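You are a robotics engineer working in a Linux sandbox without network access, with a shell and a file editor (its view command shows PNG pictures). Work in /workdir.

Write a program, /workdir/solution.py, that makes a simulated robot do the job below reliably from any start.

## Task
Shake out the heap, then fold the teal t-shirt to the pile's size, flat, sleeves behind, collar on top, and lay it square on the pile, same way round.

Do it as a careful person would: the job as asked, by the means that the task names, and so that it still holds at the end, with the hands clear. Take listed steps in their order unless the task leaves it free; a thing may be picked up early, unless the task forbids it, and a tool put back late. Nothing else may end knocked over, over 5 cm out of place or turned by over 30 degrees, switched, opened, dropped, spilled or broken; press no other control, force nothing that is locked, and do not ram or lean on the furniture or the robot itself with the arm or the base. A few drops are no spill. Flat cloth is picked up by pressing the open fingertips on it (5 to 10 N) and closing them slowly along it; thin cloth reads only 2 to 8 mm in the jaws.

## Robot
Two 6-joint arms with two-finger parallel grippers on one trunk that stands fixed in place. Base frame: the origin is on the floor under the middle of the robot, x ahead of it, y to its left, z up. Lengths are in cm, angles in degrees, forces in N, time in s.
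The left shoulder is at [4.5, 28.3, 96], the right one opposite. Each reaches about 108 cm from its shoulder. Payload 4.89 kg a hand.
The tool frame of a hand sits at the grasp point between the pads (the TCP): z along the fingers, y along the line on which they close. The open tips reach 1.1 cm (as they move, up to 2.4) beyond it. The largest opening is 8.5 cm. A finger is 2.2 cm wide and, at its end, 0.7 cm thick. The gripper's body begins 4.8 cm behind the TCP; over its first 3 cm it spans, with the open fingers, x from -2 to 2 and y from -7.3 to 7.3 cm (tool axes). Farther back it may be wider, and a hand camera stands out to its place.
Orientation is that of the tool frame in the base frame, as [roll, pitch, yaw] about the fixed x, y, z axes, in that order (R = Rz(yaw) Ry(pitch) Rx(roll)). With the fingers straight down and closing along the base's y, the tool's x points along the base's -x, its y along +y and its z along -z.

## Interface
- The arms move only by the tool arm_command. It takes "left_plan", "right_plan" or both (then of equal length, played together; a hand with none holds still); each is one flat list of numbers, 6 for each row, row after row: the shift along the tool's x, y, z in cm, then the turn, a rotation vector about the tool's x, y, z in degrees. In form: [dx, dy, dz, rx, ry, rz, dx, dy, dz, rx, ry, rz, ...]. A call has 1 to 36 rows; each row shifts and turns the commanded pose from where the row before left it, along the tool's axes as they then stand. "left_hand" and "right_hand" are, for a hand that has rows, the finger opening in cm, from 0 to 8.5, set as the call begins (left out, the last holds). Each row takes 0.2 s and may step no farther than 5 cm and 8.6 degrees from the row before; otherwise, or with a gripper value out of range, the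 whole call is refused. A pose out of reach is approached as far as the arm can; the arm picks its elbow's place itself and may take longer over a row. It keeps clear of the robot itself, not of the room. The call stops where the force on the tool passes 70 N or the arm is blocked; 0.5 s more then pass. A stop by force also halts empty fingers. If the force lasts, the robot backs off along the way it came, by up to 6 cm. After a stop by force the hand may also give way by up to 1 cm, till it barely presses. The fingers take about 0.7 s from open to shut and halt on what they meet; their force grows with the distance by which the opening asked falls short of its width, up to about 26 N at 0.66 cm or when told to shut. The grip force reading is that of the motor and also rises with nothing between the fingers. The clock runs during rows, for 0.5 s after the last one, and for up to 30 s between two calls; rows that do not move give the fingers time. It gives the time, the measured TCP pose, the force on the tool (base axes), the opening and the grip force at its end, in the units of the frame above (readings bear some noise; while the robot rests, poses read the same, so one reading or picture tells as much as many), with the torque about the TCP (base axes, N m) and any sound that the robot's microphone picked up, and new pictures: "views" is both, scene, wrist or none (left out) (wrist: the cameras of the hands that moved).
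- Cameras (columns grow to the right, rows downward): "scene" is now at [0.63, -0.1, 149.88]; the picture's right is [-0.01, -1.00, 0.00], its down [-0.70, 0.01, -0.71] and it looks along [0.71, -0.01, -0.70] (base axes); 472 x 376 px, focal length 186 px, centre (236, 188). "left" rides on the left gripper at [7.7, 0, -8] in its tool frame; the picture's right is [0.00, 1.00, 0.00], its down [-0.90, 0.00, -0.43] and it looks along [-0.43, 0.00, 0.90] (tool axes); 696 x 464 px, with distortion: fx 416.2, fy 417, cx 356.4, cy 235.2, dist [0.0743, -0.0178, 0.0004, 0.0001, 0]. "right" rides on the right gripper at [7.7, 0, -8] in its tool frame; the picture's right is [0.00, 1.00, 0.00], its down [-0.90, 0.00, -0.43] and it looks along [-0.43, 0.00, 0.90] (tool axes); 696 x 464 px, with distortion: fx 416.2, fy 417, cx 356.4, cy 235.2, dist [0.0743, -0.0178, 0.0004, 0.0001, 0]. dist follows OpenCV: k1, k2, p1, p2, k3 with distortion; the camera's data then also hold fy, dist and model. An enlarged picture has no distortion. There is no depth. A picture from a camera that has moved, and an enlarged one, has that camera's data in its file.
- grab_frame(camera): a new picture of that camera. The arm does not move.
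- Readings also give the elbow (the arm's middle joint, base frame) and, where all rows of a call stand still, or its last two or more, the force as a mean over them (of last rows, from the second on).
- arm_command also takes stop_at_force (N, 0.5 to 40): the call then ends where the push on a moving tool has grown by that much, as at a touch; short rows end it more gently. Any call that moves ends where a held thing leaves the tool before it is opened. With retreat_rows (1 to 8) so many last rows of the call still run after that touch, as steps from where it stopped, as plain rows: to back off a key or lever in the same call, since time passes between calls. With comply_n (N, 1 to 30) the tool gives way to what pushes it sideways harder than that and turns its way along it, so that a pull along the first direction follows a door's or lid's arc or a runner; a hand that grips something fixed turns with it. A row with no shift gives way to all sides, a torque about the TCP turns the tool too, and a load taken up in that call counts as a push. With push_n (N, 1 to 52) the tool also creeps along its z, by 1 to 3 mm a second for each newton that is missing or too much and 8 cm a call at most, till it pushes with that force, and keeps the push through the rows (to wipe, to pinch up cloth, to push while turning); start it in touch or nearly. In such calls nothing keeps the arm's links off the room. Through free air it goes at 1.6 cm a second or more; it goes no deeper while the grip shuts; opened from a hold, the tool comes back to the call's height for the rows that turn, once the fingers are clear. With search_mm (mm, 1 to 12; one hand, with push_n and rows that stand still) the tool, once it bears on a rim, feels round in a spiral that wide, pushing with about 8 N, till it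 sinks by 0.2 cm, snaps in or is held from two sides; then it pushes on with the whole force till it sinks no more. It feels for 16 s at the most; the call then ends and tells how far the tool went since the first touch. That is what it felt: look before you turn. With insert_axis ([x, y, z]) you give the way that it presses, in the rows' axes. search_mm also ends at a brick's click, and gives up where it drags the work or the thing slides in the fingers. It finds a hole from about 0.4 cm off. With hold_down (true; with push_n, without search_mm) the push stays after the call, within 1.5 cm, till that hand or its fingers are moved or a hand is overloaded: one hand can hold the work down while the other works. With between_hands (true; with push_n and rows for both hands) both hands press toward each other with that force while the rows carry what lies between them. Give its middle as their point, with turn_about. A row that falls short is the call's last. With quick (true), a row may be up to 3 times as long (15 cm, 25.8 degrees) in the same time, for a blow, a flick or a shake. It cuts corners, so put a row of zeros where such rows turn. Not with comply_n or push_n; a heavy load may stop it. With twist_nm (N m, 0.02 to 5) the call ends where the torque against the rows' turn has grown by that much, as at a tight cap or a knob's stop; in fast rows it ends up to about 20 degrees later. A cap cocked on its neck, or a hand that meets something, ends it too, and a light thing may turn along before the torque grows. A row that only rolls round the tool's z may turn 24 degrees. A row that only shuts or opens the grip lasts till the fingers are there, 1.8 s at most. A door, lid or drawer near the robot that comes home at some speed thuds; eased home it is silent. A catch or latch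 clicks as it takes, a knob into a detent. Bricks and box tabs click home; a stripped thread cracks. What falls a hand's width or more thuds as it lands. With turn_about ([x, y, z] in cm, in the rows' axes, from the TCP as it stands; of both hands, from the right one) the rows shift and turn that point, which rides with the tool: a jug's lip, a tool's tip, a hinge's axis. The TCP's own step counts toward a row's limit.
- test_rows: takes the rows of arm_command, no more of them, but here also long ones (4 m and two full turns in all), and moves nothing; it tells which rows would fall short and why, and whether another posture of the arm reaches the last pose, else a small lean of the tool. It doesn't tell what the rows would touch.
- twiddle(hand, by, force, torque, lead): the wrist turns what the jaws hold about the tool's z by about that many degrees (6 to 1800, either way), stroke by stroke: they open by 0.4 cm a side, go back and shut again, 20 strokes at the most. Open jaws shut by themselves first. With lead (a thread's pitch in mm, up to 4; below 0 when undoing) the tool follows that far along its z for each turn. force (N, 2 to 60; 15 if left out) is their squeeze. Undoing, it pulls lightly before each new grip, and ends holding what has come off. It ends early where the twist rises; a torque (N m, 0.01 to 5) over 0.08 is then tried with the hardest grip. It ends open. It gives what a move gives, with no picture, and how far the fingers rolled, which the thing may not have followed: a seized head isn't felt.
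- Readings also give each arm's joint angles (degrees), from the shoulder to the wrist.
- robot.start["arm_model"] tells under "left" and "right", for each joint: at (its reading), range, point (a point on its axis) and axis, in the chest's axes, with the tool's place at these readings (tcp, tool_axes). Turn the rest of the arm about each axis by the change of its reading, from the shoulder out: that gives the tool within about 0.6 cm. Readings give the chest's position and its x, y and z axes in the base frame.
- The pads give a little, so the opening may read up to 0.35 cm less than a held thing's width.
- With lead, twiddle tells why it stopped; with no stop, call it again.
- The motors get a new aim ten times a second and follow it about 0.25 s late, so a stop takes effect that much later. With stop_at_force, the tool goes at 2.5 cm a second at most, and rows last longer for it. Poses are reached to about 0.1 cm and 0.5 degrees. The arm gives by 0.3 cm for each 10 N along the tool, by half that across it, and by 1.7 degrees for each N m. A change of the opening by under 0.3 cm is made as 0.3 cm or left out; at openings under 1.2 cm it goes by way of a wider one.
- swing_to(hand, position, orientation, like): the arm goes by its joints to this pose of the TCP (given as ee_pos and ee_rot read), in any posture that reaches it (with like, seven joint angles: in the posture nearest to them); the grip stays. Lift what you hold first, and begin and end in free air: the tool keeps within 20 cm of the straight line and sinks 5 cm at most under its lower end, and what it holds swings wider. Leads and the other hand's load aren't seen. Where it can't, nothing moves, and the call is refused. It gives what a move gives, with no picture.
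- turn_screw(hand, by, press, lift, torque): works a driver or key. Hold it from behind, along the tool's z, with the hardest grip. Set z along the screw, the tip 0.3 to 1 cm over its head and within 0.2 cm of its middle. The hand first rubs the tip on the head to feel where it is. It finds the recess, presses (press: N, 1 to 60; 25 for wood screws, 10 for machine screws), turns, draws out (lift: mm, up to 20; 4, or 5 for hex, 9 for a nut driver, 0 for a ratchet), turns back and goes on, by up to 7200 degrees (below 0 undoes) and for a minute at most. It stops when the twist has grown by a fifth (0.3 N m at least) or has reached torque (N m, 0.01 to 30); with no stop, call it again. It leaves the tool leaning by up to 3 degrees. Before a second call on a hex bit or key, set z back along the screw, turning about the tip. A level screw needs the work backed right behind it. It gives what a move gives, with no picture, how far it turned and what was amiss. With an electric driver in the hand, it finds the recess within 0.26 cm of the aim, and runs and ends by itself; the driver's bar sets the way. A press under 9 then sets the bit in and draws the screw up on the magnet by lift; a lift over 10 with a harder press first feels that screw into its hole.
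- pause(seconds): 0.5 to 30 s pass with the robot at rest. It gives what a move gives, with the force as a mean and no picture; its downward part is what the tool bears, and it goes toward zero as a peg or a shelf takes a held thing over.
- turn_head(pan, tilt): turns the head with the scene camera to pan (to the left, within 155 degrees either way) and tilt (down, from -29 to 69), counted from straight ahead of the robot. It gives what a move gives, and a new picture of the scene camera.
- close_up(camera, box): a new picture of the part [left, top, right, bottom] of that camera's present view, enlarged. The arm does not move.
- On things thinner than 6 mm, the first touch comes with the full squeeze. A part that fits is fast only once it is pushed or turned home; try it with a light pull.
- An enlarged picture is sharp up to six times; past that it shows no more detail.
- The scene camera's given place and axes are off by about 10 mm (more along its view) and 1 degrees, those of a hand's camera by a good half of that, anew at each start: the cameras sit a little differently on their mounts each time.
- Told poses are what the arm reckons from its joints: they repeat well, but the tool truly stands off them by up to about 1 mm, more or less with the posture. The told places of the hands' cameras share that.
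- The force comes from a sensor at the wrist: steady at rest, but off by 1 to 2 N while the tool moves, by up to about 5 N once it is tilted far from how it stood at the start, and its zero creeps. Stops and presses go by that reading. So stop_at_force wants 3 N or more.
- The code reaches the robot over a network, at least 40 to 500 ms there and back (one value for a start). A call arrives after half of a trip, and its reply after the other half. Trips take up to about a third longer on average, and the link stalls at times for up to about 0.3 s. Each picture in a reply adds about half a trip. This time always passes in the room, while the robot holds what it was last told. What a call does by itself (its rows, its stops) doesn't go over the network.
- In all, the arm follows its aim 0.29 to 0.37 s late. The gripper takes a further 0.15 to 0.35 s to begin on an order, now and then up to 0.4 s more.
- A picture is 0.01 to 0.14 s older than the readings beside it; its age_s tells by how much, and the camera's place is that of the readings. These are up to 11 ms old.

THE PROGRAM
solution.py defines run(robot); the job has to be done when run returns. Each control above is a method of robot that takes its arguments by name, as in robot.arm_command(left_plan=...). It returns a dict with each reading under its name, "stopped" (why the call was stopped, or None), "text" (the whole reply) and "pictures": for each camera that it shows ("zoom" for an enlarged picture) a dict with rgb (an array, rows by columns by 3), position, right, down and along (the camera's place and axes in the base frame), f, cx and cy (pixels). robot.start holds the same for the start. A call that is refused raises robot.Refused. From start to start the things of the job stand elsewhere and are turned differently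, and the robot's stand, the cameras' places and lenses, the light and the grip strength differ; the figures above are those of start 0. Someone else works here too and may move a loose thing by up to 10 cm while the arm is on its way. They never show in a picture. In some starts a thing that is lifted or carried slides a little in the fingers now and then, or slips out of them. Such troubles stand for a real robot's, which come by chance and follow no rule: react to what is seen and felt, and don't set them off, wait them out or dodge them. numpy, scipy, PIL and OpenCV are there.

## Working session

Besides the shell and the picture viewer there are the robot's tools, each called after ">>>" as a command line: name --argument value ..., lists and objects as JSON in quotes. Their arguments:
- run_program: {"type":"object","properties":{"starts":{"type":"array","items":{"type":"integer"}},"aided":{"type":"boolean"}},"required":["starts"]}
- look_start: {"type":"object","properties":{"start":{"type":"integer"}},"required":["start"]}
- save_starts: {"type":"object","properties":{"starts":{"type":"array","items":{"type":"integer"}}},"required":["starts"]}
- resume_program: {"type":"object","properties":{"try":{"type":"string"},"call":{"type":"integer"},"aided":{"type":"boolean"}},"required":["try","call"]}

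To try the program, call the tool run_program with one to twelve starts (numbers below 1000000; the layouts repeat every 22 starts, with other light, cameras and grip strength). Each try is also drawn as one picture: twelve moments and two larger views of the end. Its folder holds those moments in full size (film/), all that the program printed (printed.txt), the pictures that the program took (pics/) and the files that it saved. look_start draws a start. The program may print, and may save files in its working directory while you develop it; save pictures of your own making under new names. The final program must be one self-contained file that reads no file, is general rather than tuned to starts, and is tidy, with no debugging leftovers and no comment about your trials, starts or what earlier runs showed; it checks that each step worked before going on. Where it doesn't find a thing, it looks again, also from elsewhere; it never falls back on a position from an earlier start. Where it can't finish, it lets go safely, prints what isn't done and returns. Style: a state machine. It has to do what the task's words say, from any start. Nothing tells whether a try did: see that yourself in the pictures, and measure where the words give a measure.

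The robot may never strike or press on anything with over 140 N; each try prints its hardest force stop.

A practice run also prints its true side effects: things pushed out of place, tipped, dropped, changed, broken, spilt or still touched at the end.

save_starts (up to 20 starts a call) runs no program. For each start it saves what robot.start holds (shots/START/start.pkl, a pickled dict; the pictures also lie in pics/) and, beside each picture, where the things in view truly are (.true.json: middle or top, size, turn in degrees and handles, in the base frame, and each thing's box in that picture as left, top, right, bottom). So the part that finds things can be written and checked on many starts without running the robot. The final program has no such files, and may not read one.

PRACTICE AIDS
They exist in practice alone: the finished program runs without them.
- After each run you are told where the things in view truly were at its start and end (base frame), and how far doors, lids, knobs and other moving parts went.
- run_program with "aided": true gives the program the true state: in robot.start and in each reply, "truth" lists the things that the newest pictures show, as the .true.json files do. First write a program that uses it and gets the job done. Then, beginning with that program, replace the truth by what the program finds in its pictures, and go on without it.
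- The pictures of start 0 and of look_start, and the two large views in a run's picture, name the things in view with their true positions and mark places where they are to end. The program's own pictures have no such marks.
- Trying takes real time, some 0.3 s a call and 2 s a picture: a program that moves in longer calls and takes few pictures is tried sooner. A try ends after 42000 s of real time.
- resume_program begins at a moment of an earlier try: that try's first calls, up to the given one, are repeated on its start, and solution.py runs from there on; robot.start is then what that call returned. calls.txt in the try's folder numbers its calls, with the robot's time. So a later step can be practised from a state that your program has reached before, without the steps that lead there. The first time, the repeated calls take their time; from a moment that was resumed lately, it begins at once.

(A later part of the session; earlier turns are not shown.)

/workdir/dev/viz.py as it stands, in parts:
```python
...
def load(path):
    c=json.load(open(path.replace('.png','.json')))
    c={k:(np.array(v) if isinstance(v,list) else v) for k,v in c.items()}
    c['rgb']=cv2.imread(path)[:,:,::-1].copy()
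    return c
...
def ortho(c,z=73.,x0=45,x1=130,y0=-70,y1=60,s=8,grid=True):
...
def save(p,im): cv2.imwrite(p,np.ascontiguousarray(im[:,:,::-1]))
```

View /workdir/pics/m.png

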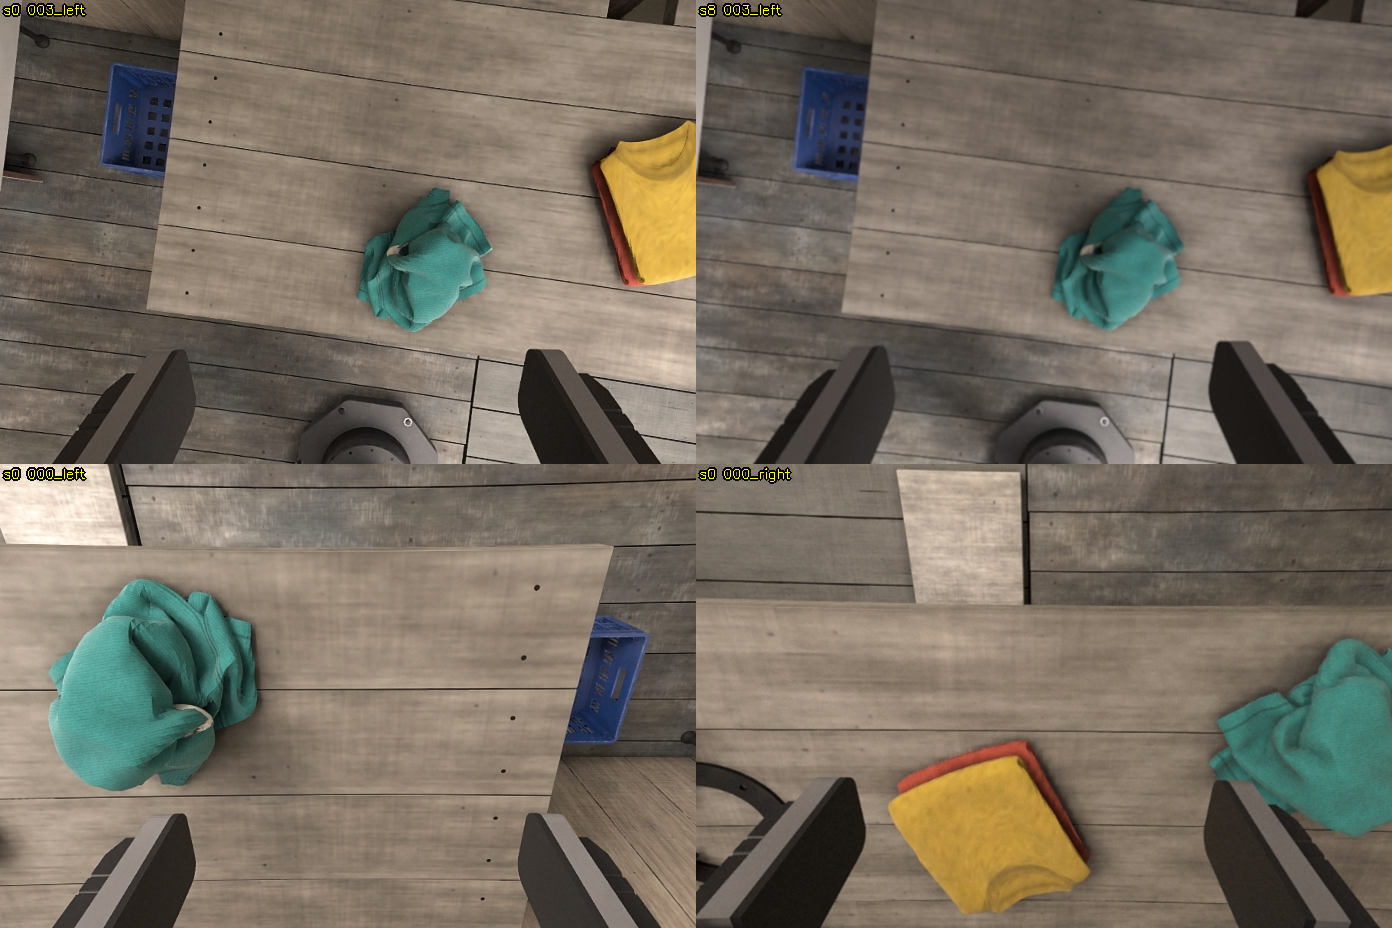

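```bash
cd /workdir && cat > dev/t3.py <<'E'
import sys,glob,time,itertools; sys.path.insert(0,'dev')
from viz import *
from scipy.spatial.transform import Rotation
from scipy.optimize import least_squares
def axes(c): return np.array([c['right'],c['down'],c['along']])
def normalised(c,uv):
    K=np.array([[c['f'],0,c['cx']],[0,c.get('fy',c['f']),c['cy']],[0,0,1]])
    n=cv2.undistortPoints(np.asarray(uv,float).reshape(-1,1,2),K,np.array(c['dist']) if c.get('dist') is not None else None).reshape(-1,2)
    return np.c_[n,np.ones(len(n))]
def corrected(c,m):
    A=Rotation.from_rotvec(m[:3],degrees=True).as_matrix()@axes(c)
    return dict(c,right=A[0],down=A[1],along=A[2],position=c['position']+m[3:]@axes(c))
def calibrate(views):
    sift=cv2.SIFT_create(2500,contrastThreshold=0.01); F=[]
    for h,c in views:
        g=cv2.createCLAHE(2,(6,6)).apply(cv2.GaussianBlur(cv2.cvtColor(c['rgb'],cv2.COLOR_RGB2GRAY),(0,0),0.8))
        k,d=sift.detectAndCompute(g,None); F.append((normalised(c,np.array([p.pt for p in k])+.25),d))
    def cross(m,i,j,a,b):
        ci,cj=(corrected(views[k][1],m[6*views[k][0]:][:6]) for k in (i,j))
        a,b,d=a@axes(ci),b@axes(cj),cj['position']-ci['position']
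        n=np.cross(a,b); nn=np.linalg.norm(n,axis=1); t=(np.cross(d,b)*n).sum(1)/nn**2
        return (n@d)/nn/np.maximum(t,20)*416,ci['position']+a*t[:,None],t
    pairs=[]
    for i,j in itertools.combinations(range(len(views)),2):
        if np.linalg.norm(views[i][1]['position']-views[j][1]['position'])<5: continue
        M=[p for p,q in cv2.BFMatcher().knnMatch(F[i][1],F[j][1],k=2) if p.distance<.75*q.distance]
        if not M: continue
        a,b=F[i][0][[p.queryIdx for p in M]],F[j][0][[p.trainIdx for p in M]]
        e,P,t=cross(np.zeros(12),i,j,a,b); ok=(abs(e)<25)&(t>20)&(t<200)
        if ok.sum()>5: pairs.append((i,j,a[ok],b[ok]))
    m=np.zeros(12)
    for scale in (5,1.5,0.6):
        m=least_squares(lambda m:np.concatenate([cross(m,*p)[0] for p in pairs]+[m*.5]),m,loss='cauchy',f_scale=scale).x
    R=[cross(m,*p) for p in pairs]; e=np.concatenate([r[0] for r in R]); P=np.vstack([r[1] for r in R])
    return m,e,P[abs(e)<1]
if __name__=='__main__':
  out={}
  for k in (0,1,3,4,7,8,20,21):
    fs=[f for f in sorted(glob.glob(f'runs/009_start{k}/pics/*.png')) if '000_' not in f]
    V=[(int('right' in f),load(f)) for f in fs]
    res=[]
    for sel in (range(10),range(6),range(2,8)):
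        t=time.time(); m,e,P=calibrate([V[i] for i in sel])
        z=P[:,2]; z=z[z>40]; z0=z[np.argmax([(abs(z-v)<.4).sum() for v in z])]; T=P[abs(P[:,2]-z0)<.6]
        def on(c,n): d=n@axes(c); return c['position']+d*(np.median(T[:,2])-c['position'][2])/d[2]
        print(k,len(sel),round(time.time()-t,1),m.round(2),len(e),len(P),np.median(abs(e)).round(2),np.median(T[:,2]).round(2),on(corrected(V[4][1],m[:6]),np.array([0,0,1.])).round(2)[:2],on(corrected(V[5][1],m[6:]),np.array([0,0,1.])).round(2)[:2],np.percentile(T[:,0],1).round(1))
        res.append(m)
    out[k]=res[0]
  pickle.dump(out,open('dev/cal9.pkl','wb'))
E
python3 - <<'E'
import numpy as np; np.set_printoptions(linewidth=250,suppress=True)
import runpy; runpy.run_path('dev/t3.py',run_name='__main__')
E
```

```text
0 10 3.5 [ 0.16  0.22 -0.12 -0.   -0.57  0.41  0.67 -0.23  0.6   0.37  0.24  1.24] 3678 3153 0.3 72.99 [76.46 13.68] [ 74.66 -30.91] 61.7
0 6 1.5 [ 0.15  0.22 -0.13 -0.   -0.54  0.36  0.66 -0.22  0.59  0.4   0.27  1.17] 1380 1181 0.29 73.06 [76.44 13.67] [ 74.64 -30.92] 61.9
0 6 1.4 [ 0.16  0.22 -0.1  -0.   -0.56  0.44  0.67 -0.24  0.61  0.36  0.23  1.26] 1480 1385 0.21 72.99 [76.44 13.67] [ 74.67 -30.91] 61.6
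1 10 3.5 [ 0.44  0.19 -0.15 -0.34  0.09 -1.   -0.28 -0.33 -0.53  0.02 -0.18  0.07] 3122 2647 0.32 73.0 [75.33 13.88] [ 76.48 -30.81] 62.0
1 6 1.4 [ 0.46  0.19 -0.17 -0.34  0.06 -0.97 -0.24 -0.36 -0.57 -0.01 -0.25  0.11] 1216 1018 0.32 72.98 [75.34 13.87] [ 76.5  -30.81] 62.1
1 6 1.4 [ 0.45  0.19 -0.13 -0.34  0.08 -0.94 -0.26 -0.35 -0.53 -0.01 -0.24  0.13] 1229 1108 0.23 73.0 [75.33 13.87] [ 76.51 -30.81] 62.1
3 10 3.5 [ 0.15 -0.39  0.27 -0.68 -0.26  0.21 -0.15 -0.27  0.64 -0.62 -0.31  0.28] 4055 3552 0.35 72.66 [75.94 13.64] [ 76.44 -29.92] 61.6
3 6 1.5 [ 0.14 -0.39  0.28 -0.7  -0.22 -0.02 -0.15 -0.34  0.64 -0.71 -0.29  0.11] 1494 1284 0.35 72.76 [75.91 13.65] [ 76.42 -29.92] 61.2
3 6 1.5 [ 0.12 -0.47  0.32 -0.75 -0.19  0.26 -0.14 -0.33  0.7  -0.7  -0.34  0.27] 1512 1406 0.28 72.62 [75.9  13.62] [ 76.46 -29.92] 61.8
4 10 3.4 [ 0.52  0.04  0.06  0.34  0.01 -0.03  0.47 -0.05  0.22  0.37  0.2  -0.09] 2974 2489 0.36 72.97 [75.4  12.95] [ 75.15 -30.64] 61.6
4 6 1.4 [ 0.55  0.06  0.06  0.36 -0.01 -0.17  0.51 -0.12  0.21  0.3   0.17 -0.22] 1159 961 0.36 73.02 [75.39 12.95] [ 75.13 -30.65] 61.8
4 6 1.5 [ 0.51 -0.    0.07  0.31  0.05 -0.02  0.48 -0.07  0.21  0.35  0.21 -0.1 ] 1229 1107 0.25 72.99 [75.39 12.93] [ 75.13 -30.64] 61.7
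7 10 3.4 [-0.12  0.34  0.18 -0.06 -0.03  0.48 -0.26 -0.19  0.24  0.49  0.3  -0.21] 3381 2782 0.4 72.97 [75.96 13.69] [ 75.9  -31.05] 61.7
7 6 1.5 [-0.13  0.3   0.19 -0.12 -0.02  0.5  -0.24 -0.21  0.29  0.47  0.25 -0.15] 1208 984 0.35 72.94 [75.96 13.71] [ 75.93 -31.06] 62.0
7 6 1.5 [-0.16  0.35  0.13 -0.05 -0.01  0.49 -0.21 -0.16  0.25  0.54  0.25 -0.18] 1256 1113 0.3 72.93 [75.97 13.69] [ 75.9  -31.07] 61.7
8 10 3.3 [-0.02 -0.09 -0.96  0.01 -0.43  0.03  0.05  0.81 -0.13  0.08 -0.17  0.24] 3680 3199 0.31 73.09 [76.75 13.29] [ 76.44 -29.54] 61.7
8 6 1.4 [-0.03 -0.09 -0.95 -0.   -0.43  0.15  0.04  0.84 -0.11  0.11 -0.16  0.36] 1495 1288 0.32 73.04 [76.75 13.3 ] [ 76.45 -29.54] 61.7
8 6 1.4 [-0.01 -0.06 -0.98  0.04 -0.47  0.01  0.03  0.83 -0.14  0.11 -0.14  0.25] 1509 1396 0.24 73.06 [76.77 13.3 ] [ 76.44 -29.53] 62.0
20 10 3.2 [ 0.19 -0.13 -0.11  0.35  0.13  1.03  0.06  0.62 -0.38 -0.26 -0.58  1.54] 3886 3241 0.36 73.09 [75.77 12.47] [ 76.46 -29.42] 61.2
20 6 1.4 [ 0.19 -0.11 -0.15  0.36  0.13  1.08  0.08  0.67 -0.39 -0.17 -0.6   1.58] 1570 1308 0.34 73.09 [75.77 12.47] [ 76.46 -29.44] 61.2
20 6 1.3 [ 0.25 -0.12 -0.11  0.36  0.05  1.04  0.07  0.61 -0.37 -0.26 -0.62  1.6 ] 1478 1337 0.25 73.07 [75.78 12.46] [ 76.49 -29.43] 61.0
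21 10 3.2 [ 0.1  -0.02 -0.59  0.4  -0.06 -0.58 -0.49  0.08 -0.24 -0.42 -0.04 -0.53] 2707 2200 0.36 73.11 [76.21 12.84] [ 76.66 -29.79] 61.8
21 6 1.4 [ 0.09 -0.02 -0.59  0.41 -0.07 -0.5  -0.49  0.1  -0.24 -0.39 -0.04 -0.45] 1046 833 0.36 73.11 [76.22 12.84] [ 76.66 -29.79] 61.8
21 6 1.3 [ 0.09 -0.02 -0.57  0.41 -0.05 -0.59 -0.49  0.09 -0.24 -0.4  -0.03 -0.51] 1013 903 0.26 73.14 [76.2  12.84] [ 76.66 -29.79] 62.1
```

```bash
cd /workdir && cat > dev/t4.py <<'E'
import sys,glob; sys.path.insert(0,'dev')
from viz import *
from t3 import corrected
cal=pickle.load(open('dev/cal9.pkl','rb'))
TR={0:(87.8,-32.7,24),1:(90.4,-28.5,-19),3:(77.6,-40.1,2),4:(82.7,-25.3,7),7:(80,-27.6,-22),8:(85.6,-36.2,19),20:(90.7,-26.9,24),21:(89.2,-25.5,-12)}
T=[]
for k,(x,y,a) in TR.items():
    f=sorted(glob.glob(f'runs/009_start{k}/pics/*right.png'))[3]
    c=corrected(load(f),cal[k][6:]); s=10
    im=np.ascontiguousarray(ortho(c,76.6,x-18,x+18,y-18,y+18,s,grid=False))
    v=np.array([np.cos(np.radians(a)),np.sin(np.radians(a))]); u=np.array([-v[1],v[0]])
    Q=np.array([i*11.45*v+j*9.45*u for i,j in ((1,1),(1,-1),(-1,-1),(-1,1))])
    cv2.polylines(im,[np.round(((18-Q[:,::-1])*s-.5)*8).astype(np.int32)],True,(0,0,255),1,cv2.LINE_AA,3); T.append(im)
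save('pics/m.png',np.vstack([np.hstack(T[:4]),np.hstack(T[4:])]))
E
python3 dev/t4.py && echo ok
```

```text
ok
```

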